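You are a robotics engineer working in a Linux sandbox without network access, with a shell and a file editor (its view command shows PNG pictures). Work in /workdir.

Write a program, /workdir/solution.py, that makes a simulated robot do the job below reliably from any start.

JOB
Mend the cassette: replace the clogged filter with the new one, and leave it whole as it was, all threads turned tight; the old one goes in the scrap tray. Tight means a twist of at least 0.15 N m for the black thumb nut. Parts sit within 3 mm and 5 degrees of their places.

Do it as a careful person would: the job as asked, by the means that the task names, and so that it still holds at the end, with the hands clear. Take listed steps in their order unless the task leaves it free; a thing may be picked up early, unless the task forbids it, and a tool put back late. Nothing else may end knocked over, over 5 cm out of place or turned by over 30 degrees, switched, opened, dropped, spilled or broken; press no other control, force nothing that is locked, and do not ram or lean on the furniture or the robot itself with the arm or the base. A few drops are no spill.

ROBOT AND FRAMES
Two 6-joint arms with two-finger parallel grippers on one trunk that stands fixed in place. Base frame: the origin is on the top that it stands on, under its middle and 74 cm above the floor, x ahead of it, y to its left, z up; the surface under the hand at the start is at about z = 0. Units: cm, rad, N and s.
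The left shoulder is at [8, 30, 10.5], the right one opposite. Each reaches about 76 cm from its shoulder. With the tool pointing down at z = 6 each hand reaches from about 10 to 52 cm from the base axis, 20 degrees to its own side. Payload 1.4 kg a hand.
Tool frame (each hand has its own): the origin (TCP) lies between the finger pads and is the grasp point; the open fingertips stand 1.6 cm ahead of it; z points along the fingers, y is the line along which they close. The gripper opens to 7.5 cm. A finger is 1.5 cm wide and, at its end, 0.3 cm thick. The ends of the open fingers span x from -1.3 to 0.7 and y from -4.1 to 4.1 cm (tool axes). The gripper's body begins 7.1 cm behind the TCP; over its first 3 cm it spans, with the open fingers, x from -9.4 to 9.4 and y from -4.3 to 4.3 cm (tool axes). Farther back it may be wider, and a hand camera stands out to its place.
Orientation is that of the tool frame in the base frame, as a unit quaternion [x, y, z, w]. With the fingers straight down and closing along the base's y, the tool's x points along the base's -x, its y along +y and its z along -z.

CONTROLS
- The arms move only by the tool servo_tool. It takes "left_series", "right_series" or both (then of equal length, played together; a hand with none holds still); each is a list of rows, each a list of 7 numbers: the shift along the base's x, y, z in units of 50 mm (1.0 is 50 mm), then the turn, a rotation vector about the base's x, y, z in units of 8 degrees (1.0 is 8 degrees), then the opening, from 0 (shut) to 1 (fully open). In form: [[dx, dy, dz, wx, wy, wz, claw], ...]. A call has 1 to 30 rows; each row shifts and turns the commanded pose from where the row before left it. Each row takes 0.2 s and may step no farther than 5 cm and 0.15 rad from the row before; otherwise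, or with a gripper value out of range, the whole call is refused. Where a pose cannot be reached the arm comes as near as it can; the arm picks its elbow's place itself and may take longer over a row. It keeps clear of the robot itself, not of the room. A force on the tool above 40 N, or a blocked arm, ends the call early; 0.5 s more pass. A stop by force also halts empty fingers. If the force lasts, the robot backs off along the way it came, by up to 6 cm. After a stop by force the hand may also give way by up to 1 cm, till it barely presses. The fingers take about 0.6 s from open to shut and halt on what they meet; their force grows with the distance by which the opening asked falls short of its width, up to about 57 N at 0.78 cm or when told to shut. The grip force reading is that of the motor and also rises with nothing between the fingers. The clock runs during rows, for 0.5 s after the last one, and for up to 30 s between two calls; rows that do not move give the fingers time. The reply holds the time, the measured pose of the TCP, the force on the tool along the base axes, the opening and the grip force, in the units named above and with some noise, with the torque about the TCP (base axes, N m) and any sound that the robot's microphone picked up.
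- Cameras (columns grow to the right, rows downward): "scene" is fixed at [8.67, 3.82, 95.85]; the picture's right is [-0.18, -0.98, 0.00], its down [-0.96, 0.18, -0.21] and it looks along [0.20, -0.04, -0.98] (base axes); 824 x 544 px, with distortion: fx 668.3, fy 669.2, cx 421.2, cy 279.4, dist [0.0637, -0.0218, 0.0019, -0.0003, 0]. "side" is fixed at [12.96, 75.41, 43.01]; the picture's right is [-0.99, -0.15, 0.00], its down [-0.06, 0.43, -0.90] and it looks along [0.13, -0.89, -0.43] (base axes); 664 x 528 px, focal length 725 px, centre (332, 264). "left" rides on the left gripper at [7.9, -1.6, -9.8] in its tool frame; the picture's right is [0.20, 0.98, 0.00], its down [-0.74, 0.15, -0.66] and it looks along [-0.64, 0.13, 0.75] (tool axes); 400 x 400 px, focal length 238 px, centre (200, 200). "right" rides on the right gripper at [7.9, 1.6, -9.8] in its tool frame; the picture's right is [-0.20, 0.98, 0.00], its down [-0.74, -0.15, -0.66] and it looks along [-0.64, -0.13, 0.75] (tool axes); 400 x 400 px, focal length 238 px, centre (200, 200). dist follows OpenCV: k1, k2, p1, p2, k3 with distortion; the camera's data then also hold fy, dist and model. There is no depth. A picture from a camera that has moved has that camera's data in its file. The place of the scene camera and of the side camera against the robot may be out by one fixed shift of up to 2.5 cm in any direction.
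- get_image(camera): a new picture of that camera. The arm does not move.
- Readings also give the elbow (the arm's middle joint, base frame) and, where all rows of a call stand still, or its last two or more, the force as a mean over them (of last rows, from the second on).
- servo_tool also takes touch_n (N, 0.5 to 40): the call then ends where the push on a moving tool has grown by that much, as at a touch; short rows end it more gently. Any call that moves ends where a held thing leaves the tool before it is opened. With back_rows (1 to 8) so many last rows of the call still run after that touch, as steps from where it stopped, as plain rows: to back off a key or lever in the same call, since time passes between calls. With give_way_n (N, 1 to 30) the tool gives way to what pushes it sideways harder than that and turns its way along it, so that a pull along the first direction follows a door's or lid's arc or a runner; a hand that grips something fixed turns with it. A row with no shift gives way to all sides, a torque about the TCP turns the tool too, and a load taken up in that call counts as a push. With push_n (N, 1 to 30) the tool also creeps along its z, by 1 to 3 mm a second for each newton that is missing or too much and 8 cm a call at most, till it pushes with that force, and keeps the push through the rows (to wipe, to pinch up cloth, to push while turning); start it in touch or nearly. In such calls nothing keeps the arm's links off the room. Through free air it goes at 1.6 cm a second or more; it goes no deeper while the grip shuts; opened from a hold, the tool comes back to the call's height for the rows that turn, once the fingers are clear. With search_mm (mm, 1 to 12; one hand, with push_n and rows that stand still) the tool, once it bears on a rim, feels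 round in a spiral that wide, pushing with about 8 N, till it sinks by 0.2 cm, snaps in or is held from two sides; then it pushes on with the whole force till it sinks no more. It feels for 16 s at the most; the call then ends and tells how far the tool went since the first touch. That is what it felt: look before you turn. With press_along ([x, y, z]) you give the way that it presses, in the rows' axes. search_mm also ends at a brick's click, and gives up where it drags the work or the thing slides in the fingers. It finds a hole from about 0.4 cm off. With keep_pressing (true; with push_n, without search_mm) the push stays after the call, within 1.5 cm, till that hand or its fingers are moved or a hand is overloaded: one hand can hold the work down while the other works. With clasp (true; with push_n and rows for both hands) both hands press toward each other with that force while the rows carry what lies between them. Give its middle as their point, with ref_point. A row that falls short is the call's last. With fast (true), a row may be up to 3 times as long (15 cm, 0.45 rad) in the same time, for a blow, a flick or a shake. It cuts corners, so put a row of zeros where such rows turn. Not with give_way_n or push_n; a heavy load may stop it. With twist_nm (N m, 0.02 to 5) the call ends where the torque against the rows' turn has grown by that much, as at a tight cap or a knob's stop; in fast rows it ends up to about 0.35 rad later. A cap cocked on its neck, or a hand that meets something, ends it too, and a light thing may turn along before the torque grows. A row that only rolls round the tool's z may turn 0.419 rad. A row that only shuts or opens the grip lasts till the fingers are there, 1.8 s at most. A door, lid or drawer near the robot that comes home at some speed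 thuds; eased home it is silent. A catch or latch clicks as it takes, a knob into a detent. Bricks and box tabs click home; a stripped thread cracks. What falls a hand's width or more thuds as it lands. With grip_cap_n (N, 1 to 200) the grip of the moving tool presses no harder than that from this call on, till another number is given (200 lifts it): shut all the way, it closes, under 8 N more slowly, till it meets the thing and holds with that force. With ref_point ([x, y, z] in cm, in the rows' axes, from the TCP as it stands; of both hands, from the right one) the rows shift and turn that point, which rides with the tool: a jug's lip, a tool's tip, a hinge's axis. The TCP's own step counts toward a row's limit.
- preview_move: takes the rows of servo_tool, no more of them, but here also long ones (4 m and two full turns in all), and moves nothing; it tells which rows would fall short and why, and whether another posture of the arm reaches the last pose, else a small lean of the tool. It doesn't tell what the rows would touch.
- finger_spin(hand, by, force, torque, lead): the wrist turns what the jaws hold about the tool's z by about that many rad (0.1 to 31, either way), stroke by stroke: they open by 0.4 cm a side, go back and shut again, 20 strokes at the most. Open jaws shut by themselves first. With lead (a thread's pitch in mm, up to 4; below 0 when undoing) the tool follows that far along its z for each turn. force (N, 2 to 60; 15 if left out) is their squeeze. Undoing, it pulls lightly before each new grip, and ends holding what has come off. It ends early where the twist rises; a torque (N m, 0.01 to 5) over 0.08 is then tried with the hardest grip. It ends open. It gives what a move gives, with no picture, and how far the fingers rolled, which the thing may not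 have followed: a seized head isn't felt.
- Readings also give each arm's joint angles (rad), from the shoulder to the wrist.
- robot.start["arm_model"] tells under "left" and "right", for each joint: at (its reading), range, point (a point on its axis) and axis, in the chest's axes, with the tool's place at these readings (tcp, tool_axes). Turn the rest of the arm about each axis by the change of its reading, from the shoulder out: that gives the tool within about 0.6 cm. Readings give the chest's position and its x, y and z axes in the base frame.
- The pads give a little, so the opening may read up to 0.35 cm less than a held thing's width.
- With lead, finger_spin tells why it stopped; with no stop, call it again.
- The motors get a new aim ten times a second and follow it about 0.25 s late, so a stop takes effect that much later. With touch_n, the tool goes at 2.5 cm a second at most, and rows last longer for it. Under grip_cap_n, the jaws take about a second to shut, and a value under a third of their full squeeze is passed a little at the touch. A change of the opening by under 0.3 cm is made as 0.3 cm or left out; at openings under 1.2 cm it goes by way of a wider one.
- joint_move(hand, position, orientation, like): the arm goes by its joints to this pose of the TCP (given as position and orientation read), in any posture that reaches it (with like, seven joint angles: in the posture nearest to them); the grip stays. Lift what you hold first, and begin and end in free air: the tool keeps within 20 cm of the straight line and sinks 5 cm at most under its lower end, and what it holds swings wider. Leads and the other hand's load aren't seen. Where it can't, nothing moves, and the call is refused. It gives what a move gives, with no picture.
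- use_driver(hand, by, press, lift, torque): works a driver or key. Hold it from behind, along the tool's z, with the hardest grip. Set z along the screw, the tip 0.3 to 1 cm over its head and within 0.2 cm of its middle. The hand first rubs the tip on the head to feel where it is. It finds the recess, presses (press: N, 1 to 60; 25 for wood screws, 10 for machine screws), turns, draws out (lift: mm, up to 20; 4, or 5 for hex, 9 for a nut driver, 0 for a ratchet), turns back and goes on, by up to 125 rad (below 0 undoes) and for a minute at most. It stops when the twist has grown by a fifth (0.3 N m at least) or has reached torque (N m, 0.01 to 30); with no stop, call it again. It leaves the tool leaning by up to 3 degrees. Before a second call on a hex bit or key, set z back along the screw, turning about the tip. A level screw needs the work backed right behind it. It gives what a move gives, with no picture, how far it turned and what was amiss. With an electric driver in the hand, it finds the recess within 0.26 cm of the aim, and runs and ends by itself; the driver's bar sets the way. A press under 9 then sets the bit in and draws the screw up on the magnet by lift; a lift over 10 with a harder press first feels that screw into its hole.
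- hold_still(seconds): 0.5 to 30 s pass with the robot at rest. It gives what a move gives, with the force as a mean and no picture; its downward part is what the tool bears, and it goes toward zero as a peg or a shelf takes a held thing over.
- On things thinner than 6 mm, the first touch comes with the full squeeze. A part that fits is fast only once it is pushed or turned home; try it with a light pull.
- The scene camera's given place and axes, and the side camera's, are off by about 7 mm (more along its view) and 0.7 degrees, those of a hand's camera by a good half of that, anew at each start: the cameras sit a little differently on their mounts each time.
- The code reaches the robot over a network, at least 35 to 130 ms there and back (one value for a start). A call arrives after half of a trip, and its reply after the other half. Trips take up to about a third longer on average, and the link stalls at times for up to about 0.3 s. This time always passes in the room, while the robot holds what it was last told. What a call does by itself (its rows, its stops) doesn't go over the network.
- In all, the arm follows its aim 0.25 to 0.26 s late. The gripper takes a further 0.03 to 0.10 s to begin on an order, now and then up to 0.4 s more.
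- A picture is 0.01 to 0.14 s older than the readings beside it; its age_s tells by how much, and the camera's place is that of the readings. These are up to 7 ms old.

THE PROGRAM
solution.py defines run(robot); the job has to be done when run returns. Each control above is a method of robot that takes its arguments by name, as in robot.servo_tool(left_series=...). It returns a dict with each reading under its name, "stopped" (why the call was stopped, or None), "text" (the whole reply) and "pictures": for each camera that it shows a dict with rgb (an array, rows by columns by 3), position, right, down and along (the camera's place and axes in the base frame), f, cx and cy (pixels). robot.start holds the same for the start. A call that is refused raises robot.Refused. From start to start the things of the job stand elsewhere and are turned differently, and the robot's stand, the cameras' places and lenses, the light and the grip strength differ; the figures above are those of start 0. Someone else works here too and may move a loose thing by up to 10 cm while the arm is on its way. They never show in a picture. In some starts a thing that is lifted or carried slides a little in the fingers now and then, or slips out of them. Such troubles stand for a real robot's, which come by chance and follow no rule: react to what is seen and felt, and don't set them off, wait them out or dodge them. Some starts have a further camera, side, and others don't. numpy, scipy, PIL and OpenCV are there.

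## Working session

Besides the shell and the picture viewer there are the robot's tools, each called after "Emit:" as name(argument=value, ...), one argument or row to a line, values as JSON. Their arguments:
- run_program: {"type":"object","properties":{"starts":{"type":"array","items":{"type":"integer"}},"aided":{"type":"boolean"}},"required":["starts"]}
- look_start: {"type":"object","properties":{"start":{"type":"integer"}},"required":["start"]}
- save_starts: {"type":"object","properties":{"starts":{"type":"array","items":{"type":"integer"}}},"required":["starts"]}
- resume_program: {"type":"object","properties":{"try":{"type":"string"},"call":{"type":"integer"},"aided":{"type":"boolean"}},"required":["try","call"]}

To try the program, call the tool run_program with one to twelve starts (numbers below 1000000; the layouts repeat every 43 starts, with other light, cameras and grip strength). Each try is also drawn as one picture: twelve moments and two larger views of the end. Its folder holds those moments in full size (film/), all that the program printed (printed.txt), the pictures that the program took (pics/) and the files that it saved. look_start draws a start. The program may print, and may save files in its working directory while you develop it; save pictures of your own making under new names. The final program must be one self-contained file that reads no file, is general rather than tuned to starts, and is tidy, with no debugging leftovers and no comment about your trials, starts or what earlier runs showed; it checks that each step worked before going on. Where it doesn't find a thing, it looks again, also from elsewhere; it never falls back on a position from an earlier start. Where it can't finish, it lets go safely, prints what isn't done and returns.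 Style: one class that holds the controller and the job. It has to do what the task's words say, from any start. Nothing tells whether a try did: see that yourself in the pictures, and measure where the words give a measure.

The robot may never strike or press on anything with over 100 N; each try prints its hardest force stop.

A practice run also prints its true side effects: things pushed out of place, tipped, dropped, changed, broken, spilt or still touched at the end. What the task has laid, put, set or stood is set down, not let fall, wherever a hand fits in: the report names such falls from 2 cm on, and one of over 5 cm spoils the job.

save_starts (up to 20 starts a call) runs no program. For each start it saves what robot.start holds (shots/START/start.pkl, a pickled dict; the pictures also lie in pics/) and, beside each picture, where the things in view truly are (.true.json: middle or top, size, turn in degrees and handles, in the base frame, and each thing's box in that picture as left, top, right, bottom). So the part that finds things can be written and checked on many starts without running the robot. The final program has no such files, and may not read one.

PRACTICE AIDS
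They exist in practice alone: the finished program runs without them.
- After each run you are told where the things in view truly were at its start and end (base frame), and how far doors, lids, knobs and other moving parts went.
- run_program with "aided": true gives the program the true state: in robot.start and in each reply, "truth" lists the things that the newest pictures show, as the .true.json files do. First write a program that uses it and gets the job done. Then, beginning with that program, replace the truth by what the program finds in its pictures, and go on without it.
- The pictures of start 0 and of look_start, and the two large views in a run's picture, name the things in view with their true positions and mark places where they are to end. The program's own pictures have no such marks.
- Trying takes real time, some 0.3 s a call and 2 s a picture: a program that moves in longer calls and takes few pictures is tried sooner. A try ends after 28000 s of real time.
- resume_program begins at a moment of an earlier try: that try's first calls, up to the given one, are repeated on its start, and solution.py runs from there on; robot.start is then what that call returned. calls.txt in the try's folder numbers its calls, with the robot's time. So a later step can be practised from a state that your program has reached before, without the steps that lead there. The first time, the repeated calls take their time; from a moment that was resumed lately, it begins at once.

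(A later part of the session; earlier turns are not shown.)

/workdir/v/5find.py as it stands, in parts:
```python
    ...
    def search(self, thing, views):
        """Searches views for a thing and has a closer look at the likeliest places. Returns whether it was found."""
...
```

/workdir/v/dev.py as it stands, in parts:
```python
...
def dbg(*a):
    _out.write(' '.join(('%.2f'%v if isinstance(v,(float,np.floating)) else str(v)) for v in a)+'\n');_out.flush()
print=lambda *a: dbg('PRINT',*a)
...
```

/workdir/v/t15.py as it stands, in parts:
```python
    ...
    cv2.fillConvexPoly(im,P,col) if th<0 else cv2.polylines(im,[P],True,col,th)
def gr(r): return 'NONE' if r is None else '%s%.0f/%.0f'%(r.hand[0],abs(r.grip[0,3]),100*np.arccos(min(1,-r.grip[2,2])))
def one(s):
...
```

```bash
cd /workdir/v; cat > t46.py <<'E'
import glob,re,sys,collections,numpy as np
R=collections.defaultdict(list)
for d in sorted(glob.glob(f'/workdir/runs/{sys.argv[1]}_start*')):
    cur=None
    for l in open(d+'/dbg.txt'):
        if 'guide_home' in l and '@' in l and '[' in l:
            p=np.array(re.search(r'\[(.*)\]',l).group(1).split(),float);h=l.split()[1][0];cur=[d[15:17]+'_'+d[23:]+h,'',':'];R[p[2]].append(cur)
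        elif cur is not None:
            if ' sunk ' in l:
                cur.append('T' if 'True' in l else 'f');g=np.array(re.search(r'\[(.*)\]',l).group(1).split(),float)
                cur[1]='%.0f'%np.hypot(g[0]-6,g[1]-(30 if h=='l' else -30))+('o' if np.hypot(*(g-p)[:2])>1.2 else '')
            elif 'PRINT' in l or 'MARK' in l or 'clamp' in l: cur=None
for z in R: print(z,len(R[z]),'clean reach',' '.join(sorted(c[1] for c in R[z] if ''.join(c[3:])=='TT')),'\n   ',' '.join(''.join(c) for c in R[z] if ''.join(c[3:])!='TT'))
E
python3 t46.py '03[367]'; sed -i "s/(r.hand\[0\],abs(r.grip\[0,3\]),/(r.hand[0]+'%.0f:'%np.hypot(*((r.target@r.grip)[:2,3]-(6,30*SIDE[r.hand]))),abs(r.grip[0,3]),/" t15.py; time python3 t15.py | cut -c1-190
```

```text
1.1 37 clean reach 28 28 32 33 33 34 34 35 35 36 36 37 37 38 38 38 39 39 40 40o 41 
    33_18r35o:fTT 33_19l35:fTT 33_5l36:fTT 33_7r39:fTT 36_10l36:ffTffff 36_10l: 36_14l31o:ffff 36_14l: 36_14l27:Tffff 36_14l27:Tffff 36_14l26:Tffff 36_14l26:fffTffff 36_14l27o:ffff 37_28l36:fTT 37_29l36:fTT 37_30l41:fffTffff
2.7 28 clean reach 27 30o 31 32 32o 33 33 33 34 36 36 36 37 38 38 39 39 40 40 43 44 45o 
    33_18r37:fTT 36_11r34:fTT 37_17l35:fTT 37_24r44:ffff 37_25l39:fTT 37_32l34o:fffTT
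3.5 29 clean reach 28 28 30 31 32 32 33 34 34 34 35 35o 36 36 36 36 36 37 38 38 40 40o 41 43 
    36_10l44:ffTT 36_15l40:ffTT 36_18l: 36_18l31o:fTT 36_9r:
4.92 58 clean reach 20 21 21 21 22 23 24 25 25 26 26 27 27 27 28 28 28 28 28 29 29 29 30 30 30 30 30 30 31 31 31 32 32 32 32 33 33 33 34 34 35 
    33_18r32:ffTT 33_33l33:ffff 33_33l33:ffff 33_33l33:fffTT 33_37r23:ffff 33_37r23:ffff 33_37r23:ffff 33_37r23:ffTT 33_7l36:ffff 33_7l36:fffTT 33_8l24:ffTT 36_10r30:fffTT 36_18l28:TfffT 36_39r: 37_24r35:ffff 37_31r33:fTT 37_34r30:fTT
0 1s mv 0 to [  27.    0. -112.] | str 4.2/4.2 | g 3.3 r37:0/0 | s 3.9 r21:0/0 | clo r29:0/0 | new l37:0/0 | s r37:0/0 | g r37:0/0
1 1s mv 10 to [  27.    1. -111.] l36:0/10 | str 4.2/4.2 | g 3.2 r36:0/0 | s 2.8 r19:0/0 | clo r27:0/0 | new l36:0/0 | s r37:0/0 | g r37:0/0
2 1s mv 0 to [ 23.  -5. -82.] | str 4.2/4.2 | g 3.8 r35:0/0 | s 3.8 l25:0/0 | clo r21:0/0 | new l39:0/0 | s l39:0/0 | g r30:0/0
3 1s mv 2 to [  26.   -3. -111.] r34:0/0 | str 4.2/4.2 | g 3.4 r35:0/0 | s 2.9 l17:2/0 | clo r20:0/0 | new l39:0/0 | s l40:2/0 | g r34:0/0
4 1s mv 7 to [  28.    2. -111.] l36:0/0 | str 4.2/4.2 | g 4.2 l24:0/0 | s 2.8 r27:0/0 | clo r19:0/0 | new l36:0/10 | s r39:0/0 | g l36:0/0
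5 1s mv 5 to [ 24.  -1. -71.] l36:0/0 | str 4.2/4.2 | g 4.0 r21:0/0 | s 4.0 r27:0/0 | clo l41:0/0 | new l36:0/0 | s r34:0/0 | g r34:0/0
6 1s mv 10 to [ 29.   2. -88.] l36:0/0 | str 4.2/4.2 | g 3.7 l32:0/0 | s 2.6 l35:0/0 | clo r22:0/0 | new l36:0/0 | s l36:0/0 | g l36:0/0
7 2s mv 8 to [ 34.  -3. -88.] r39:0/10 | str 4.2/4.2 | g 4.0 r46:2/10 | s 3.1 r21:0/0 | clo r30:0/0 | new r39:0/0 | s r39:0/0 | g r39:0/10
8 1s mv 16 to [  25.   10. -106.] l28:0/0 | str 4.2/4.2 | g 3.3 l35:0/0 | s 3.0 l20:0/0 | clo r27:0/10 | new l28:0/0 | s l28:0/0 | g l28:0/0
9 1s mv 0 to [  24.   -1. -111.] r34:0/0 | str 4.2/4.2 | g 3.3 r36:0/0 | s 2.6 r36:0/0 | clo r18:0/0 | new l36:0/0 | s r34:0/0 | g r34:0/0
10 1s mv 5 to [ 28.   2. -94.] r39:0/0 | str 4.2/4.2 | g 3.9 l23:0/0 | s 3.9 r22:0/0 | clo r27:0/0 | new l36:0/0 | s r39:0/0 | g l36:0/0
11 1s mv 0 to [ 24.  -1. -77.] | str 4.2/4.2 | g 3.0 r24:0/0 | s 3.1 r37:0/0 | clo r22:0/0 | new l36:0/0 | s r34:0/0 | g r34:0/0
12 1s mv 8 to [ 24.   2. -71.] l33:0/0 | str 4.2/4.2 | g 3.9 l35:0/0 | s 3.8 l22:0/0 | clo r21:0/0 | new l33:0/10 | s l33:0/0 | g l33:0/0
13 1s mv 8 to [ 28.   2. -83.] l36:0/0 | str 4.2/4.2 | g 3.5 l33:0/0 | s 3.5 r21:0/0 | clo r32:0/0 | new l36:0/0 | s r39:0/0 | g l36:0/0
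14 1s mv 2 to [  27.    1. -111.] r37:0/0 | str 4.2/4.2 | g 4.1 l23:0/0 | s 3.7 l22:0/10 | clo r28:0/0 | new l36:0/0 | s l36:0/10 | g l36:0/0
15 1s mv 9 to [ 26.  -4. -71.] r33:0/10 | str 4.2/4.2 | g 3.9 r24:0/0 | s 3.3 l35:0/0 | clo r23:0/0 | new l39:0/0 | s l39:0/0 | g r33:0/0
16 1s mv 9 to [ 24.   4. -94.] l32:0/0 | str 4.2/4.2 | g 3.2 l21:0/0 | s 3.0 l23:0/0 | clo r20:0/0 | new l32:0/0 | s l32:0/0 | g l32:0/0
17 1s mv 2 to [  21.   -4. -106.] r30:0/0 | str 2.7/4.2 | g 4.0 r21:0/0 | s 3.0 l21:0/0 | clo r35:0/0 | new l37:0/0 | s l37:0/0 | g r30:0/0
18 1s mv 0 to [ 28.  -1. -69.] | str 4.2/4.2 | g 3.7 l32:0/0 | s 3.1 l32:0/0 | clo r24:0/0 | new r34:5/25 | s l38:0/0 | g l38:0/0
19 4s mv 19 to [  30.    3. -111.] r41:0/0 | str 4.2/4.2 | g 2.8 r34:0/0 | STACK | s -0.2 r34:0/0 | clo r19:0/0 | new l36:0/0 | s r41:0/0 | g r41:0/0
20 1s mv 5 to [  24.   -5. -106.] r31:0/0 | str 4.2/4.2 | g 4.0 r35:0/0 | s 3.1 l21:0/0 | clo r23:0/0 | new l39:0/0 | s l39:0/0 | g r31:0/0
21 1s mv 6 to [ 24.   9. -88.] l28:0/0 | str 4.2/4.2 | g 3.7 l34:0/0 | s 4.5 r22:0/10 | clo r30:0/0 | new l28:0/0 | s r43:0/10 | g l28:0/0
22 1s mv 5 to [ 28.  -2. -71.] r36:0/0 | str 4.2/4.2 | g 3.9 r27:0/0 | s 3.6 l21:0/0 | clo r20:0/0 | new l39:0/0 | s l39:0/0 | g r36:0/0
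23 1s mv 18 to [ 27. -10. -71.] r29:0/0 | str 4.2/4.2 | g 3.8 r21:0/0 | s 4.1 r23:0/0 | clo r40:0/0 | new r29:0/0 | s r29:0/0 | g r29:0/0
24 1s mv 6 to [  33.    5. -111.] l37:0/0 | str 4.2/4.2 | g 4.0 l22:0/0 | s 4.1 r22:0/10 | clo r30:0/10 | new l37:0/0 | s r44:0/10 | g l37:0/0
25 1s mv 4 to [ 27.  -3. -71.] r34:0/0 | str 4.2/4.2 | g 3.9 r25:0/0 | s 4.0 l34:0/0 | clo r34:0/0 | new l39:0/0 | s l39:0/0 | g r34:0/0
26 1s mv 16 to [ 28.  -7. -88.] l43:0/10 | str 4.2/4.2 | g 3.6 l35:0/10 | s 3.8 r27:6/10 | clo r30:0/0 | new l43:0/0 | s r28:6/10 | g l43:0/10
27 2s mv 12 to [  28.   -2. -106.] r36:0/0 | str 4.2/4.2 | g 3.4 r27:0/0 | STACK | s -0.2 r27:0/0 | clo r25:0/0 | new l39:0/0 | s r36:0/0 | g l39:0/0
28 1s mv 5 to [ 24.   0. -71.] l35:0/0 | str 4.2/4.2 | g 3.3 l35:0/0 | s 3.0 l23:0/0 | clo r21:0/0 | new l35:0/0 | s l35:0/0 | g l35:0/0
29 1s mv 10 to [  28.    2. -111.] l36:0/0 | str 4.2/4.2 | g 3.9 l26:0/0 | s 3.6 r23:0/0 | clo r25:0/0 | new l36:0/0 | s r39:0/0 | g l36:0/0
30 1s mv 5 to [ 24.  -9. -94.] r28:0/0 | str 4.2/4.2 | g 4.1 l24:0/10 | s 2.8 r25:0/0 | clo r30:0/0 | new r28:0/0 | s r28:0/0 | g l43:0/10
31 1s mv 2 to [ 25.   4. -65.] l32:0/0 | str 4.2/4.2 | g 4.2 r25:4/10 | s 3.6 r35:0/0 | clo r25:0/0 | new l32:0/0 | s r39:0/0 | g r37:4/10
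32 1s mv 1 to [  24.   -4. -111.] r32:0/0 | str 4.2/4.2 | g 4.4 l21:0/0 | s 3.0 r38:0/0 | clo r29:0/0 | new l38:0/0 | s r32:0/0 | g l38:0/0
33 3s mv 0 to [ 29.  -2. -97.] | str 4.2/4.2 | g 4.0 r33:0/0 | STACK | s -0.2 r33:0/0 | clo r24:0/0 | new l39:0/0 | s r37:0/0 | g l39:0/0
34 1s mv 10 to [  28.    2. -111.] l36:0/0 | str 4.2/4.2 | g 4.0 l23:0/0 | s 3.3 r23:0/0 | clo r22:0/0 | new l36:0/0 | s r39:0/0 | g l36:0/0
35 1s mv 2 to [  27.   -1. -111.] r36:0/0 | str 4.2/4.2 | g 3.0 r35:0/0 | s 3.4 r27:0/0 | clo r20:0/0 | new l37:0/0 | s r36:0/0 | g r36:0/0
36 1s mv 10 to [  28.   -2. -106.] r36:0/0 | str 4.2/4.2 | g 3.9 r36:0/0 | s 2.7 l22:0/0 | clo r21:0/0 | new l39:0/0 | s l39:0/0 | g r36:0/0
37 4s mv 0 to [  28.   -5. -108.] | str 4.2/4.2 | g 3.8 r32:0/0 | STACK | s -0.2 r32:0/0 | clo r31:0/0 | new l41:0/0 | s r34:0/0 | g r34:0/0
38 1s mv 6 to [ 23.   5. -94.] l30:0/0 | str 4.2/4.2 | g 3.7 l24:0/0 | s 3.9 r20:2/0 | clo r35:0/0 | new l30:0/0 | s r41:2/0 | g l30:0/0
39 1s mv 9 to [  28.   -2. -106.] r36:0/0 | str 4.2/4.2 | g 3.3 r31:0/0 | s 3.8 r21:0/0 | clo r35:0/0 | new l39:0/0 | s r36:0/0 | g r36:0/0
40 1s mv 6 to [ 28.  -2. -71.] r36:0/0 | str 4.2/4.2 | g 3.9 r26:0/0 | s 4.0 l22:0/0 | clo r26:0/0 | new l39:0/0 | s l39:0/0 | g r36:0/0
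41 1s mv 12 to [  28.   -2. -106.] r36:0/0 | str 4.2/4.2 | g 4.0 l25:0/0 | s 3.4 r22:0/0 | clo r24:0/0 | new r36:0/0 | s r36:0/0 | g l39:0/0
42 1s mv 4 to [ 24.  -5. -71.] r31:0/0 | str 4.2/4.2 | g 2.5 l35:0/0 | s 2.5 l37:0/0 | clo r23:0/0 | new l39:0/0 | s l39:0/0 | g l39:0/0
real	0m29.961s
user	0m52.418s
sys	0m2.150s
```

```bash
cd /workdir/v; wc -l [0-9]*.py; cat 0head.py 1geom.py 2shape.py 3arm.py
```

```text
   38 0head.py
   80 1geom.py
  167 2shape.py
  280 3arm.py
  144 4see.py
  129 5find.py
  173 6plan.py
  259 7hand.py
  193 8nuts.py
   83 9job.py
 1546 total
"""Replace the clogged filter of the cassette and screw the cassette together again.

Lengths are in cm and angles in rad. Poses are 4x4 matrices in the base frame. The hand cameras
do all the finding; every look also refines a model of how the arm differs from its readings.
"""
import re
from contextlib import suppress
from itertools import count, islice, product
from types import SimpleNamespace

import cv2
import numpy as np
from scipy.ndimage import map_coordinates

HANDS = ("left", "right")
SIDE = {"left": 1, "right": -1}
OTHER = {"left": "right", "right": "left"}
JOINTS = [0, 1, 3, 4, 5, 6]
CARRY = 8.8                 # height of the TCP at which hand and load clear everything
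TIP = 1.55                  # from the TCP to the fingertips
WRIST = (-4.4, 0, -16.6, 1)  # where the last two joint axes meet, in the tool frame
LEVEL_JOINTS = np.array([[1, 0, 0, 0, 0, 0], [0, 1, 0, -1, 0, 0], [0, 0, 1, -1, 0, 0]]).T  # motions that keep the tilt
FRICTION = np.radians([.25, .68, .5, .45, .47, .45])  # by how much a joint trails its command
STUD, STUD_TOP, PITCH = 10.0, 5.6, .1  # the studs' distance from the cassette's middle, height and thread
SEATS = {"frame": 0.0, "clogged filter": 1.1, "new filter": 1.1, "screen": 2.7, "grille": 3.5, "nut": 4.3}
THREAD = 39.0               # the turn of a nut from tight to free
TIGHT = .45                 # the twist (N m) to which a nut is turned; the wrist's friction is up to .15 of it
NUT_GRIP = 6.15             # height of the TCP at a tight nut
GRIP = 20                   # the force (N) with which parts are carried
CELL = .5                   # of the map of the table
MAP_X, MAP_Y = np.arange(0, 60, CELL), np.arange(-85, 85, CELL)

# Errors of an arm: base shift and tilt, joint offsets, sag, backlash, camera shift and tilt.
ERROR_MEAN = np.r_[0, 0, -.25, np.radians([0, -.9, 0, 0, 0, 0, 0, 0, .3, -.1, 1, .85]),
                   np.radians([-.16, -.03, .02, -.06, -.07, -.05]), 0, .05, 0, 0, 0, 0]
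ERROR_SPREAD = np.r_[.6, .6, .3, np.radians([.4, .5, 1, 1, 1, 2.5, 2.5, 2.5]),
                     np.radians([.3] * 4 + [.02] * 6), .03, .05, .04, np.radians([.1] * 3)]
ERRORS = len(ERROR_MEAN)


class Trouble(Exception):
    """A step did not work."""


# ---------------------------------------------------------------- geometry

def rotation(vector):
    return cv2.Rodrigues(np.asarray(vector, float))[0]


def pose(position=(0, 0, 0), turn=(0, 0, 0)):
    """A pose from a position and a rotation vector or matrix."""
    out = np.eye(4)
    out[:3, :3] = turn if np.ndim(turn) == 2 else rotation(turn)
    out[:3, 3] = position
    return out


def inverse(a):
    return pose(-a[:3, :3].T @ a[:3, 3], a[:3, :3].T)


def apply(a, points):
    return np.asarray(points) @ a[:3, :3].T + a[:3, 3]


def turn_of(a):
    return cv2.Rodrigues(np.ascontiguousarray(a[:3, :3]))[0].ravel() if np.trace(a[:3, :3]) < 2.99 \
        else np.array([a[2, 1] - a[1, 2], a[0, 2] - a[2, 0], a[1, 0] - a[0, 1]]) / 2


def difference(a, b):
    """The shift and the turn, in base axes, that take pose b to pose a."""
    return np.r_[a[:3, 3] - b[:3, 3], turn_of(a[:3, :3] @ b[:3, :3].T)]


def wrap(angle, period=2 * np.pi):
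    return (angle + period / 2) % period - period / 2


def distance(a, b):
    """How far the ends of a long part move from one x, y and yaw to another."""
    return np.linalg.norm([*(a[:2] - b[:2]), 10 * wrap(a[2] - b[2])])


def between(a, b, steps):
    """Rows of x, y and yaw that lead straight from one such row to another."""
    return np.linspace(a, (*b[:2], a[2] + wrap(b[2] - a[2])), steps)


def yaw_of(a):
    return np.arctan2(a[1, 0], a[0, 0])


def flat(x, y, yaw, z=0.0):
    return pose((x, y, z), (0, 0, yaw))


def down(x, y, z, heading):
    """Fingers straight down; the hand's camera looks along the heading."""
    return flat(x, y, heading, z) @ np.diag([-1.0, 1, -1, 1])


def raised(a, height):
    return pose((0, 0, height)) @ a


def at_height(a, z):
    return raised(a, z - a[2, 3])


def project(picture, points):
    """Pixels of points that are given in the camera's frame."""
    return points[..., :2] / np.maximum(points[..., 2:], .1) * picture["f"] + [picture["cx"] - .5, picture["cy"] - .5]


def corners(size):
    return np.array([(x, y, z) for x in (-.5, .5) for y in (-.5, .5) for z in (0, 1)]) * size


# ---------------------------------------------------------------- what the things look like
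# An edge point is a row: x, y, z where it faces away from the camera, z where it faces the camera (NaN if
# shading makes it unclear there), outward normal (2), and +1 if the thing's own colour channel is brighter inside than outside.

def rectangle(length, width, top, bottom=None, sign=1, step=.5, margin=.5, at=(0, 0)):
    rows = []
    for span, reach, along, across in ((length, width, (1, 0), (0, 1)), (width, length, (0, 1), (1, 0))):
        count = int(np.floor((span - 2 * margin) / step)) + 1
        for t in (np.arange(count) - (count - 1) / 2) * step:
            for normal in (np.array(across), -np.array(across)):
                place = np.multiply(along, t) + normal * reach / 2 + at
                rows.append([*place, top, top if bottom is None else bottom, *normal, sign])
    return rows


def circle(radius, top, bottom, sign, count):
    angles = np.arange(count) * 2 * np.pi / count
    return [[radius * c, radius * s, top, bottom, c, s, sign] for c, s in zip(np.cos(angles), np.sin(angles))]


def shape(size, channel, contrast, *edges, floor=-255, vague=0):
    """The channel weighs red, green and blue, and all below the floor is alike in it.

    The contrast is that of a clear edge in that channel; the edges are known to within vague (cm).
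    """
    return SimpleNamespace(size=size, channel=np.array(channel, np.float32), contrast=contrast,
                           edges=np.vstack(edges), floor=floor, vague=vague)


SLOT = 1.3  # from one slot of the grille to the next
RED, GREEN, BLUE = np.eye(3)
FILTER = shape((16.8, 5, 1.6), GREEN, 15, rectangle(16.8, 5, 1.6), rectangle(16.3, 4.5, 1.6, sign=-1))
NUT = shape((2.6, 2.6, 1.4), BLUE, 15, circle(1.28, 1.33, .47, -1, 48))
SHAPES = {
    "grille": shape((22.8, 5.6, .8), RED, 25, rectangle(22.8, 5.6, .8, np.nan),
                    *(rectangle(.9, 4.2, .8, None, -1, .7, .3, (i * SLOT, 0)) for i in range(-6, 7))),
    "screen": shape((22.8, 5.6, .8), (0, -1, 1), 8, rectangle(22.8, 5.6, .8, np.nan),
                    *(rectangle(8.15, 4.55, .8, None, -1, .4, at=(x, 0)) for x in (-4.29, 4.29))),
    "frame": shape((22.8, 6, 2.7), RED, 12,
                   *(rectangle(2.87, 5.55, 2.7, None, 1, .3, .35, (x, 0)) for x in (-9.9, 9.9)),
                   *(rectangle(3, .41, 2.1, at=(x, y)) for x in (-6.9, 6.9) for y in (-2.76, 2.76)),
                   *(rectangle(9, .41, 1, at=(0, y)) for y in (-2.76, 2.76))),
    "tray": shape((21.5, 10, 2.8), (1, -1.6, 0), 15, rectangle(21.5, 10, 2.8, margin=1), floor=0, vague=.3),
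    "clogged filter": FILTER, "new filter": FILTER, "left nut": NUT, "right nut": NUT,
}
# Where the next slot would end beyond either end of the grille's row: an edge there gives away a fit that is off by whole slots.
NO_SLOT = np.array([(end * (7 * SLOT + .45), y, .8, .8, end, 0, -1) for end in (-1, 1) for y in np.linspace(-1.75, 1.75, 6)])

# Straight outlines of the open fingers as the left camera sees them: from, to, side, points.
FINGER_LINES = np.array([
    [.70, -2.43, -5.22, .69, -.68, -1.01, -1, 14], [.66, -.65, -.5, .65, -.36, 1.15, -1, 5],
    [.66, -.22, 1.56, .64, -.08, 1.54, -1, 2], [-.76, .04, 1.07, -6.16, -.3, -4.88, -1, 18],
    [-5.07, .2, -3.69, -.81, -.04, 1.08, 1, 14], [-.45, -.01, 1.45, .3, 0, 1.53, 1, 3],
    [.64, .08, 1.54, .66, .22, 1.56, 1, 2], [.67, .34, 1.15, .66, .77, -1.15, 1, 7],
    [.67, .92, -1.54, .68, 2.23, -4.69, 1, 12], [.59, 2.39, -4.95, .56, 2.44, -6.7, 1, 8],
    [.07, -2.5, -7.05, .05, -.37, -7.05, 0, 8]])
FINGER_HULL = np.array([(x, y, 1.65) for x in (.75, -.7) for y in (-.15, .35)] + [(.75, 1, -1.4)]
                       + [(x, y, z) for x in (.75, -6.4) for y in (-.5, 2.6) for z in (-5, -7.2)])
BODY_HULL = np.array([(x, y, z) for x in (-8, 3) for y in (-6, 6) for z in (-7, -18)])
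HAND_BALLS = np.array([(-4.4, 0, -10, 5.5), (2, 0, -10, 4.3), (8.6, 0, -10.5, 3.3), (-4.4, 0, -16.6, 4.5)])  # x, y, z, radius
HAND_OUTLINE = np.array([(-9, -5, -8), (-9, 5, -8), (3, -6, -8), (3, 6, -8), (9.5, -2, -10), (9.5, 2, -10)])
LEFT_CAMERA = pose((7.865, -1.627, -9.766), rotation(turn_of(np.array(
    [[.2026, -.7385, -.6431], [.9793, .1531, .1327], [0, -.6566, .7542]]))))


def shade(rgb, shape):
    """The picture in a shape's own colour channel."""
    return np.maximum(rgb @ shape.channel, shape.floor)


def chroma(rgb):
    """The colour without its brightness: green and blue against red."""
    logs = np.log(cv2.GaussianBlur(rgb.astype(np.float32), (0, 0), 1.5) + 4)
    return logs[..., 1:] - logs[..., :1]


def hide(mask, picture, points):
    """Marks the hull of points (camera frame) in a mask."""
    hull = cv2.convexHull(np.clip(project(picture, points), -3000, 3000).astype(np.int32))
    cv2.fillConvexPoly(mask, hull, 1)
    cv2.polylines(mask, [hull], True, 1, 3)


def find_edges(image, picture, points, tangents, outward, reach):
    """Looks across each expected edge (camera frame) for the steepest fall in brightness.

    Returns the pixels, their normals, how far along them the edge lies, and its strength.
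    """
    pixels = project(picture, points)
    along = project(picture, points + .01 * tangents) - pixels
    along /= np.linalg.norm(along, axis=1)[:, None] + 1e-12
    normals = along[:, ::-1] * (-1, 1)
    normals *= np.sign(((project(picture, points + .01 * outward) - pixels) * normals).sum(1))[:, None]
    steps = np.arange(-reach - 1, reach + 1.01, .25)
    samples = pixels[:, None, None] + normals[:, None, None] * steps[:, None, None] + along[:, None, None] * np.c_[[-1, 0, 1]]
    profile = map_coordinates(image, [samples[..., 1], samples[..., 0]], order=1, mode="nearest").mean(2)
    fall, steps = profile[:, :-4] - profile[:, 4:], steps[2:-2]
    best = (fall * np.exp(-.5 * (steps / reach) ** 2))[:, 2:-2].argmax(1) + 2
    before, peak, after = (fall[np.arange(len(best)), best + k] for k in (-2, 0, 2))
    offsets = steps[best] + .5 * np.clip(.5 * (before - after) / np.minimum(before - 2 * peak + after, -1e-6), -1, 1)
    return pixels, normals, offsets, peak


def fit_edges(image, picture, hidden, contrast, edges_at, guess, spread, reaches, start=None):
    """Fits a pose (camera frame) to edges in an image, given a guess with a 6x6 covariance.

    edges_at(eye) gives points, tangents and normals towards the dark, all in the thing's frame.
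    """
    change, weight = np.zeros(7), np.zeros((7, 7))
    weight[:6, :6], weight[6, 6] = np.linalg.inv(spread), 4.0
    if start is not None:
        change[:6] = difference(inverse(guess) @ start, np.eye(4))
    for reach in reaches:
        now = guess @ pose(change[:3], change[3:6])
        points, tangents, outward = edges_at(inverse(now)[:3, 3])
        pixels, normals, offsets, strength = find_edges(
            image, picture, apply(now, points), tangents @ now[:3, :3].T, outward @ now[:3, :3].T, reach)
        cells = np.clip(np.rint(pixels), 0, np.array(hidden.shape[::-1]) - 1).astype(int)
        shown = ~hidden[cells[:, 1], cells[:, 0]]
        targets = (pixels * normals).sum(1) + offsets
        for _ in range(4):
            now = guess @ pose(change[:3], change[3:6])
            seen = apply(now, points)
            depth = np.maximum(seen[:, 2:], .1)
            misses = targets - (project(picture, seen) * normals).sum(1) - change[6]
            slope = picture["f"] * np.c_[normals, -(normals * seen[:, :2]).sum(1)[:, None] / depth] / depth @ now[:3, :3]
            jacobian = np.c_[slope, np.cross(points, slope), np.ones(len(points))]
            trust = shown * np.clip(strength / contrast - .2, 0, 1) / (1 + (misses / (.3 * reach)) ** 2) ** 2 / (.25 * reach) ** 2
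            information = jacobian.T @ (jacobian * trust[:, None]) + weight
            change += np.linalg.solve(information, jacobian.T @ (trust * misses) - weight @ change)
    matched = shown & (np.abs(misses) < .9) & (strength > .3 * contrast)
    return SimpleNamespace(pose=guess @ pose(change[:3], change[3:6]), change=change[:6], shown=shown, matched=matched,
                           spread=np.linalg.inv(information)[:6, :6], share=matched.sum() / max(shown.sum(), 1),
                           clarity=(matched * np.minimum(strength / (2 * contrast), 1)).sum() / max(shown.sum(), 1),
                           surprise=change[:6] @ weight[:6, :6] @ change[:6])


def outline(edges, eye):
    """Points, tangents and normals towards the dark of a thing's edges as seen from the eye."""
    facing = ((eye[:2] - edges[:, :2]) * edges[:, 4:6]).sum(1) > 0
    heights = np.where(facing, edges[:, 3], edges[:, 2])
    edges, heights = edges[np.isfinite(heights)], heights[np.isfinite(heights)]
    return (np.c_[edges[:, :2], heights], np.c_[-edges[:, 5], edges[:, 4], 0 * heights],
            np.c_[edges[:, 4:6] * edges[:, 6:], 0 * heights])


def camera_on_hand(picture, hand):
    """Measures where a hand's camera sits in the tool frame, from a picture of the open fingers."""
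    blue = picture["rgb"][:, ::SIDE[hand], 2].astype(np.float32)
    points, tangents = [], []
    for line in FINGER_LINES:
        for t in np.linspace(0, 1, int(line[7])):
            points.append(line[:3] * (1 - t) + line[3:6] * t + (0, 3.75 * line[6], 0))
            tangents.append((line[3:6] - line[:3]) / np.linalg.norm(line[3:6] - line[:3]))
    points, tangents = apply(inverse(LEFT_CAMERA), points), np.array(tangents) @ LEFT_CAMERA[:3, :3]
    outward = np.cross(points, tangents)
    normals = outward[:, :2] / np.linalg.norm(outward[:, :2], axis=1)[:, None]
    rise = np.dstack(np.gradient(cv2.GaussianBlur(np.log(blue + 10), (0, 0), 1.5))[::-1])
    shifts = np.mgrid[-.8:.81:.08, -.8:.81:.08, -1.5:1.51:.15].reshape(3, -1).T
    cells = np.clip(np.rint(project(picture, points + shifts[:, None])), 0, len(blue) - 1).astype(int)
    scores = np.clip(-(rise[cells[..., 1], cells[..., 0]] * normals).sum(2), -.03, .08).sum(1)
    fit = fit_edges(blue, picture, np.zeros(blue.shape, bool), 20, lambda eye: (points, tangents, outward),
                    pose(shifts[scores.argmax()]), np.diag([.3, .3, .5, .0045, .0045, .0045]) ** 2, (4, 3, 2, 1.5, 1.5))
    camera = LEFT_CAMERA @ inverse(fit.pose)
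    return np.diag([1, SIDE[hand], 1, 1]) @ camera @ np.diag([SIDE[hand], 1, 1, 1]), fit.share


class CassetteJob:
    def __init__(self, robot):
        self.robot = robot
        self.reading = robot.start
        self.arms = {hand: self.new_arm(hand, i) for i, hand in enumerate(HANDS)}
< truncated lines 305-310 >
...    thing.level = SEATS[thing.name]
        self.undone = dict.fromkeys(HANDS, 0.0)  # how far each nut has been unscrewed; None while it is off
        self.home = self.bench = None  # x, y and yaw at which the cassette belongs, and at which it is worked on
        self.loose = []  # the things known to lie about on their own
        self.lost = None  # a thing that has been dropped and not yet seen again
        self.votes = np.zeros((len(MAP_Y), len(MAP_X)))  # above 0 where the table is bare but for those
        # One estimate holds the errors of both arms and, of every thing, x, y and yaw (its slot) and
        # the height, roll and pitch by which it is off its level if it has fallen (its tilt).
        self.state = np.r_[ERROR_MEAN, ERROR_MEAN, np.zeros(6 * len(SHAPES))]
        self.doubt = np.diag(np.r_[ERROR_SPREAD, ERROR_SPREAD, np.zeros(6 * len(SHAPES))] ** 2)
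        self.take_reading(robot.start)

    # ------------------------------------------------------------ the arms

    def new_arm(self, hand, index):
        model, picture = self.reading["arm_model"][hand], self.reading["pictures"][hand]
        chest = pose(self.reading["chest position"], np.array(self.reading["chest axes"]).T)
        axes = np.array(model["axis"])[JOINTS] @ chest[:3, :3].T
        tool = pose(model["tcp"], rotation(turn_of(np.array(model["tool_axes"]).T)))
        at = np.array(model["at"])[JOINTS]
        return SimpleNamespace(
            at=at, q=at, limits=np.array(model["range"])[JOINTS], points=apply(chest, model["point"])[JOINTS],
            axes=axes / np.linalg.norm(axes, axis=1)[:, None], tool=chest @ tool,
            errors=slice(index * ERRORS, (index + 1) * ERRORS), slack=np.zeros(6), lag=np.zeros(6),
            lens=picture, camera=camera_on_hand(picture, hand)[0], gap=7.5, held=None, grasp=None,
            resting=False, clamping=False, table_colour=None, bound=abs(model["point"][0][1]) + 15.5)

    def chain(self, hand, q):
        """The tool's pose as the readings give it at these joint angles, and its Jacobian."""
        arm, frame, points, axes = self.arms[hand], np.eye(4), [], []
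        for point, axis, angle in zip(arm.points, arm.axes, q - arm.at):
            points.append(apply(frame, point))
            axes.append(frame[:3, :3] @ axis)
            turn = rotation(axis * angle)
            frame = frame @ pose(point - turn @ point, turn)
        tool = frame @ arm.tool
        return tool, np.c_[np.cross(axes, tool[:3, 3] - points), axes].T

    def tool(self, hand, q=None, slack=None, state=None):
        """Where the tool truly is."""
        arm = self.arms[hand]
        q = arm.q if q is None else q
        errors = (self.state if state is None else state)[arm.errors]
        sag = np.r_[0, errors[11:15], 0] * -self.chain(hand, q)[1][2] / 30
        play = errors[15:21] * (arm.slack if slack is None else slack)
        base = pose(arm.points[0] + errors[:3], (errors[3], errors[4], 0)) @ pose(-arm.points[0])
        return base @ self.chain(hand, q + errors[5:11] + sag + play)[0]

    def eye(self, hand, q=None, slack=None, state=None):
        """Where the hand's camera truly is."""
        errors = (self.state if state is None else state)[self.arms[hand].errors]
        return self.tool(hand, q, slack, state) @ self.arms[hand].camera @ pose(errors[21:24], errors[24:27])

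    def roll_for(self, hand, goal):
        """The roll joint's angle, roughly, for a pose with the fingers down."""
        x, y = (goal @ WRIST)[:2] - self.arms[hand].points[0, :2]
        return wrap(yaw_of(-goal) - np.arctan2(y, x))

    def joints_for(self, hand, goal, near=None, slack=np.zeros(6)):
        """Joint angles that truly put the tool at the goal, or None."""
        arm, roll = self.arms[hand], self.roll_for(hand, goal)
        x, y = (goal @ WRIST)[:2] - arm.points[0, :2]
        q = np.array([-np.arctan2(y, x) * SIDE[hand], .3, 1.7, 1.1, 1.57, roll * SIDE[hand]]) if near is None else near
        scale = np.repeat([1, 20], 3)
        for _ in range(14):
            miss = difference(goal, self.tool(hand, q, slack)) * scale
            if np.abs(miss).max() < .004:
                return q
            jacobian = self.chain(hand, q)[1] * scale[:, None]
            step = np.linalg.solve(jacobian.T @ jacobian + .2 * np.eye(6), jacobian.T @ miss)
            q = q + step * min(1, .5 / np.abs(step).max())
        return None

    def joint_room(self, hand, goal):
        """How far (rad) the joints stay from their limits at the goal; below 0 it is out of reach."""
        q, limits = self.joints_for(hand, goal), self.arms[hand].limits
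        return -1.0 if q is None else min((q - limits[:, 0]).min(), (limits[:, 1] - q).min())

    def balls(self, hand, tool):
        """Rows of x, y, z and radius that enclose a hand, its camera and the motor in front of its wrist."""
        wrist = (tool @ WRIST)[:3]
        outward = (wrist - self.arms[hand].points[0]) * (1, 1, 0)
        return np.vstack([np.c_[apply(tool, HAND_BALLS[:, :3]), HAND_BALLS[:, 3]],
                          [*wrist + 7.5 * outward / np.linalg.norm(outward), 3]])

    def room(self, hand, goal, load=()):
        """The joints' room at the goal; below 0 also if hand or load come too near the robot or past the table's side."""
        arm, other = self.arms[hand], OTHER[hand]
        wrist = (goal @ WRIST)[:2]
        outward = (wrist - arm.points[0, :2]) / np.linalg.norm(wrist - arm.points[0, :2])
        points = apply(goal, np.vstack([HAND_OUTLINE, *load]))[:, :2]
        if max((points[:, 1] * SIDE[hand]).max(), (wrist + 4.5 * outward)[1] * SIDE[hand] + 5.5) > arm.bound:
            return -1.0
        points = np.vstack([points, wrist + 13 * outward])
        if np.linalg.norm(points, axis=1).min() < 8.5:
            return -1.0
        if (np.linalg.norm(points - arm.points[0, :2], axis=1).min() < 8.6 - .6 * goal[2, 3]
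                or self.reaches(goal[:2, 3])[hand] < 15 - .25 * goal[2, 3]):
            return -1.0
        still = self.arms[other].clamping or self.arms[other].resting
        upper_arm = [(*self.arms[other].points[0, :2] + (2, 0), z, 4.5) for z in (10, 16, 22)]
        own = self.balls(hand, goal)[:, None]
        others = np.vstack([self.balls(other, self.tool(other) if still else self.rest_pose(other)), upper_arm])
        if (np.linalg.norm((own - others)[..., :3], axis=2) - (own + others)[..., 3]).min() < (.7 if self.arms[other].clamping else 2):
            return -1.0
        return self.joint_room(hand, goal)

    def take_reading(self, reply):
        self.reading = reply
        for hand, arm in self.arms.items():
            q = np.array(reply[hand + "_joint angles"])[JOINTS]
            tool, jacobian = self.chain(hand, q)
            jacobian = jacobian[:3]
            q = q + jacobian.T @ np.linalg.solve(jacobian @ jacobian.T + 900 * np.eye(3), reply[hand + "_position"] - tool[:3, 3])
            moved = q - arm.q
            arm.slack = np.clip(arm.slack + moved / .003, -1, 1)
            arm.q, arm.lag = q, arm.lag - moved
            offsets = np.arange(5, 11) + arm.errors.start
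            self.doubt[offsets, offsets] += 1e-6 * np.abs(moved)

    def rows(self, hand, commands, stride=1):
        """The rows that command these joint angles, more than one where a step is too long."""
        arm, rows = self.arms[hand], []
        last = self.chain(hand, arm.q + arm.lag)[0]
        for q in commands:
            command = self.chain(hand, q)[0]
            step = difference(command, last)
            step[:3] = command[:3, 3].round(2) - last[:3, 3].round(2)
            parts = 1 + int(max(np.linalg.norm(step[:3]) / 4.5, np.linalg.norm(step[3:]) / .145) / stride)
            rows += [[*map(float, step[:3] / 5 / parts), *map(float, np.degrees(step[3:]) / 8 / parts), arm.gap / 7.5]] * parts
            last = command
        return rows

    def play(self, hand, commands, **options):
        """Commands joint angles. Returns why the arm was stopped, if it was."""
        arm, rows = self.arms[hand], self.rows(hand, commands, 3 if options.get("fast") else 1)
        for i in range(0, len(rows), 30):
            self.take_reading(self.robot.servo_tool(**{hand + "_series": rows[i:i + 30]}, **options))
            cut_short = self.reading["stopped"] or any("out of reach" in key for key in self.reading)
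            if cut_short:
                break
        arm.lag = np.zeros(6) if cut_short else commands[-1] - arm.q
        for side, other in self.arms.items():
            if other.held and self.reading[side + "_finger_gap"] < other.held.shape.size[1] - .8:
                self.lose(side)
        return self.reading["stopped"]

    def passable(self, hand, path):
        """Through how many of these joint angles the arm can go before it would meet the robot itself."""
        reply = self.robot.preview_move(**{hand + "_series": self.rows(hand, path, 99)})
        short = re.search(r"fall short: rows? (\d+)", reply["text"])
        return int(short.group(1)) - 1 if short else len(path)

    def follow(self, hand, path, **options):
        """Moves through joint angles and leads every joint by its friction."""
        arm, commands = self.arms[hand], []
        before, lead = arm.q, arm.lag
        for q in path:
            push = np.clip((q - before) / .002, -1, 1)
            before, lead = q, np.clip(lead + 1.7 * FRICTION * push, -.85 * FRICTION, .85 * FRICTION)
            commands.append(q + lead)
        return self.play(hand, commands, **options)

    def wiggle(self, hand, path):
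        """Moves through joint angles with a slight wiggle that frees the joints, and lets it die away."""
        pattern = FRICTION * (1, 1, -1, 1, 1, 1)
        strengths = [2.5] * len(path) + list(np.linspace(2.5, .8, 6)) + [0]
        return self.play(hand, [path[min(i, len(path) - 1)] + (-1) ** i * strength * pattern for i, strength in enumerate(strengths)])

    def set_gap(self, hand, gap, force=200):
        arm = self.arms[hand]
        arm.gap = float(gap)
        self.play(hand, [arm.q + arm.lag] * 2, grip_cap_n=force)
        return self.reading[hand + "_finger_gap"]

    def line(self, hand, goal, step=2.5):
        """Joint angles along which the wrist goes straight to the goal, but round the arm's base, and slows down there."""
        arm = self.arms[hand]
        if goal is None or self.joint_room(hand, goal) < -.02:
            raise Trouble(f"a place is out of the {hand} hand's reach")
        end = self.joints_for(hand, goal)
        change = end - arm.q
        first, last = ((self.chain(hand, q)[0] @ WRIST)[:3] - arm.points[0] for q in (arm.q, end))
        nearest = min(22, np.hypot(*first[:2]), np.hypot(*last[:2]))
        steps = 1 + int(np.linalg.norm(last - first) / step + abs(change[5]) / .25 + abs(change[1:4].sum()) / .1)
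        path, shares = [], np.cumsum([4] * (steps - 1) + [3, 2, 1])
        for t in shares / shares[-1]:
            q, aim = arm.q + t * change, first + t * (last - first)
            aim[:2] *= max(1, nearest / np.hypot(*aim[:2]))
            for _ in range(3):
                tool, jacobian = self.chain(hand, q)
                wrist = (tool @ WRIST)[:3]
                slope = (jacobian[:3] + np.cross(jacobian[3:].T, wrist - tool[:3, 3]).T) @ LEVEL_JOINTS
                q = q + LEVEL_JOINTS @ np.linalg.solve(slope, arm.points[0] + aim - wrist)
            path.append(q)
        return path

    def move(self, hand, goal, step=2.5):
        stop = self.follow(hand, self.line(hand, goal, step))
        if stop or np.linalg.norm((self.tool(hand) - goal)[:3, 3]) > 3.5:
            raise Trouble(f"the {hand} hand did not arrive ({stop or 'it lags behind'})")

    def settle(self, hand, goal, within=.1):
        """Brings the tool exactly to a pose nearby, in free air. Returns how far off it stays."""
        arm, gain = self.arms[hand], 1.0
        for again in range(6):
            self.wiggle(hand, [arm.q + gain * (self.line(hand, goal)[-1] - arm.q)])
            miss = np.linalg.norm(difference(goal, self.tool(hand)) * (1, 1, .7, 4, 4, 8))
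            if again and self.tool(hand)[2, 3] > goal[2, 3] + .55:
                raise Trouble(f"something is in the way of the {hand} hand")
            arm.lag, gain = np.zeros(6), .8
            if miss < within:
                break
        return miss

    def leaning(self, hand, goal, angle):
        """The pose with the fingers leaning away from the arm's base, which lengthens its reach."""
        x, y = goal[:2, 3] - self.arms[hand].points[0, :2]
        return pose(goal[:3, 3], rotation(np.array([y, -x, 0]) * angle / np.hypot(x, y)) @ goal[:3, :3])

    def overhead(self, hand, goal, spacious=False):
        """A reachable pose at carrying height over a pose; if spacious, also where a long load has room to turn."""
        x, y, z = goal[:3, 3]
        if spacious:
            x = np.clip(x, 23.5, 35)
        for angle in np.arange(0, .4, .04):
            height = max(z, CARRY + (9 * angle if self.arms[hand].held else 0))
            stop = self.leaning(hand, pose((x, y, height), goal[:3, :3]), angle)
            if self.joint_room(hand, stop) > .06:
                return stop
        return None

    def rise(self, hand, straight):
        """Lifts the tool to carrying height, the first so many cm slowly and straight up if it can."""
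        top = raised(self.tool(hand), straight)
        if self.joint_room(hand, top) > .02:
            self.move(hand, top, .6)
            self.move(hand, self.overhead(hand, top))
        else:
            self.move(hand, self.overhead(hand, top), .6)

    def travel(self, hand, goal):
        """Goes up, across and down to a pose, with the other arm out of the way."""
        arm, other = self.arms[hand], self.arms[OTHER[hand]]
        if not (other.resting or other.clamping):
            self.rest(OTHER[hand])
        arm.resting = False
        self.cross(hand, goal)

    def cross(self, hand, goal):
        here, held = self.tool(hand), self.arms[hand].held
        if np.linalg.norm(difference(goal, here) * (1, 1, 0, 0, 0, 10)) > .7:
            spacious = bool(held) and held.shape.size[0] > 5
            for stop in (self.overhead(hand, here), self.overhead(hand, here, spacious),
                         self.overhead(hand, goal, spacious), self.overhead(hand, goal)):
                if stop is not None and all(np.linalg.norm(difference(stop, other) * (1, 1, 1, 0, 0, 10)) > .6
                                            for other in (goal, self.tool(hand))):
                    self.move(hand, stop)
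        self.move(hand, goal)

    def rest_pose(self, hand):
        arm = self.arms[hand]
        return down(29 if arm.held else 25, SIDE[hand] * min(arm.bound - 9, 38), CARRY if arm.held else 12, 0)

    def rest(self, hand):
        if not self.arms[hand].resting:
            self.cross(hand, self.rest_pose(hand))
            self.arms[hand].resting = True
```

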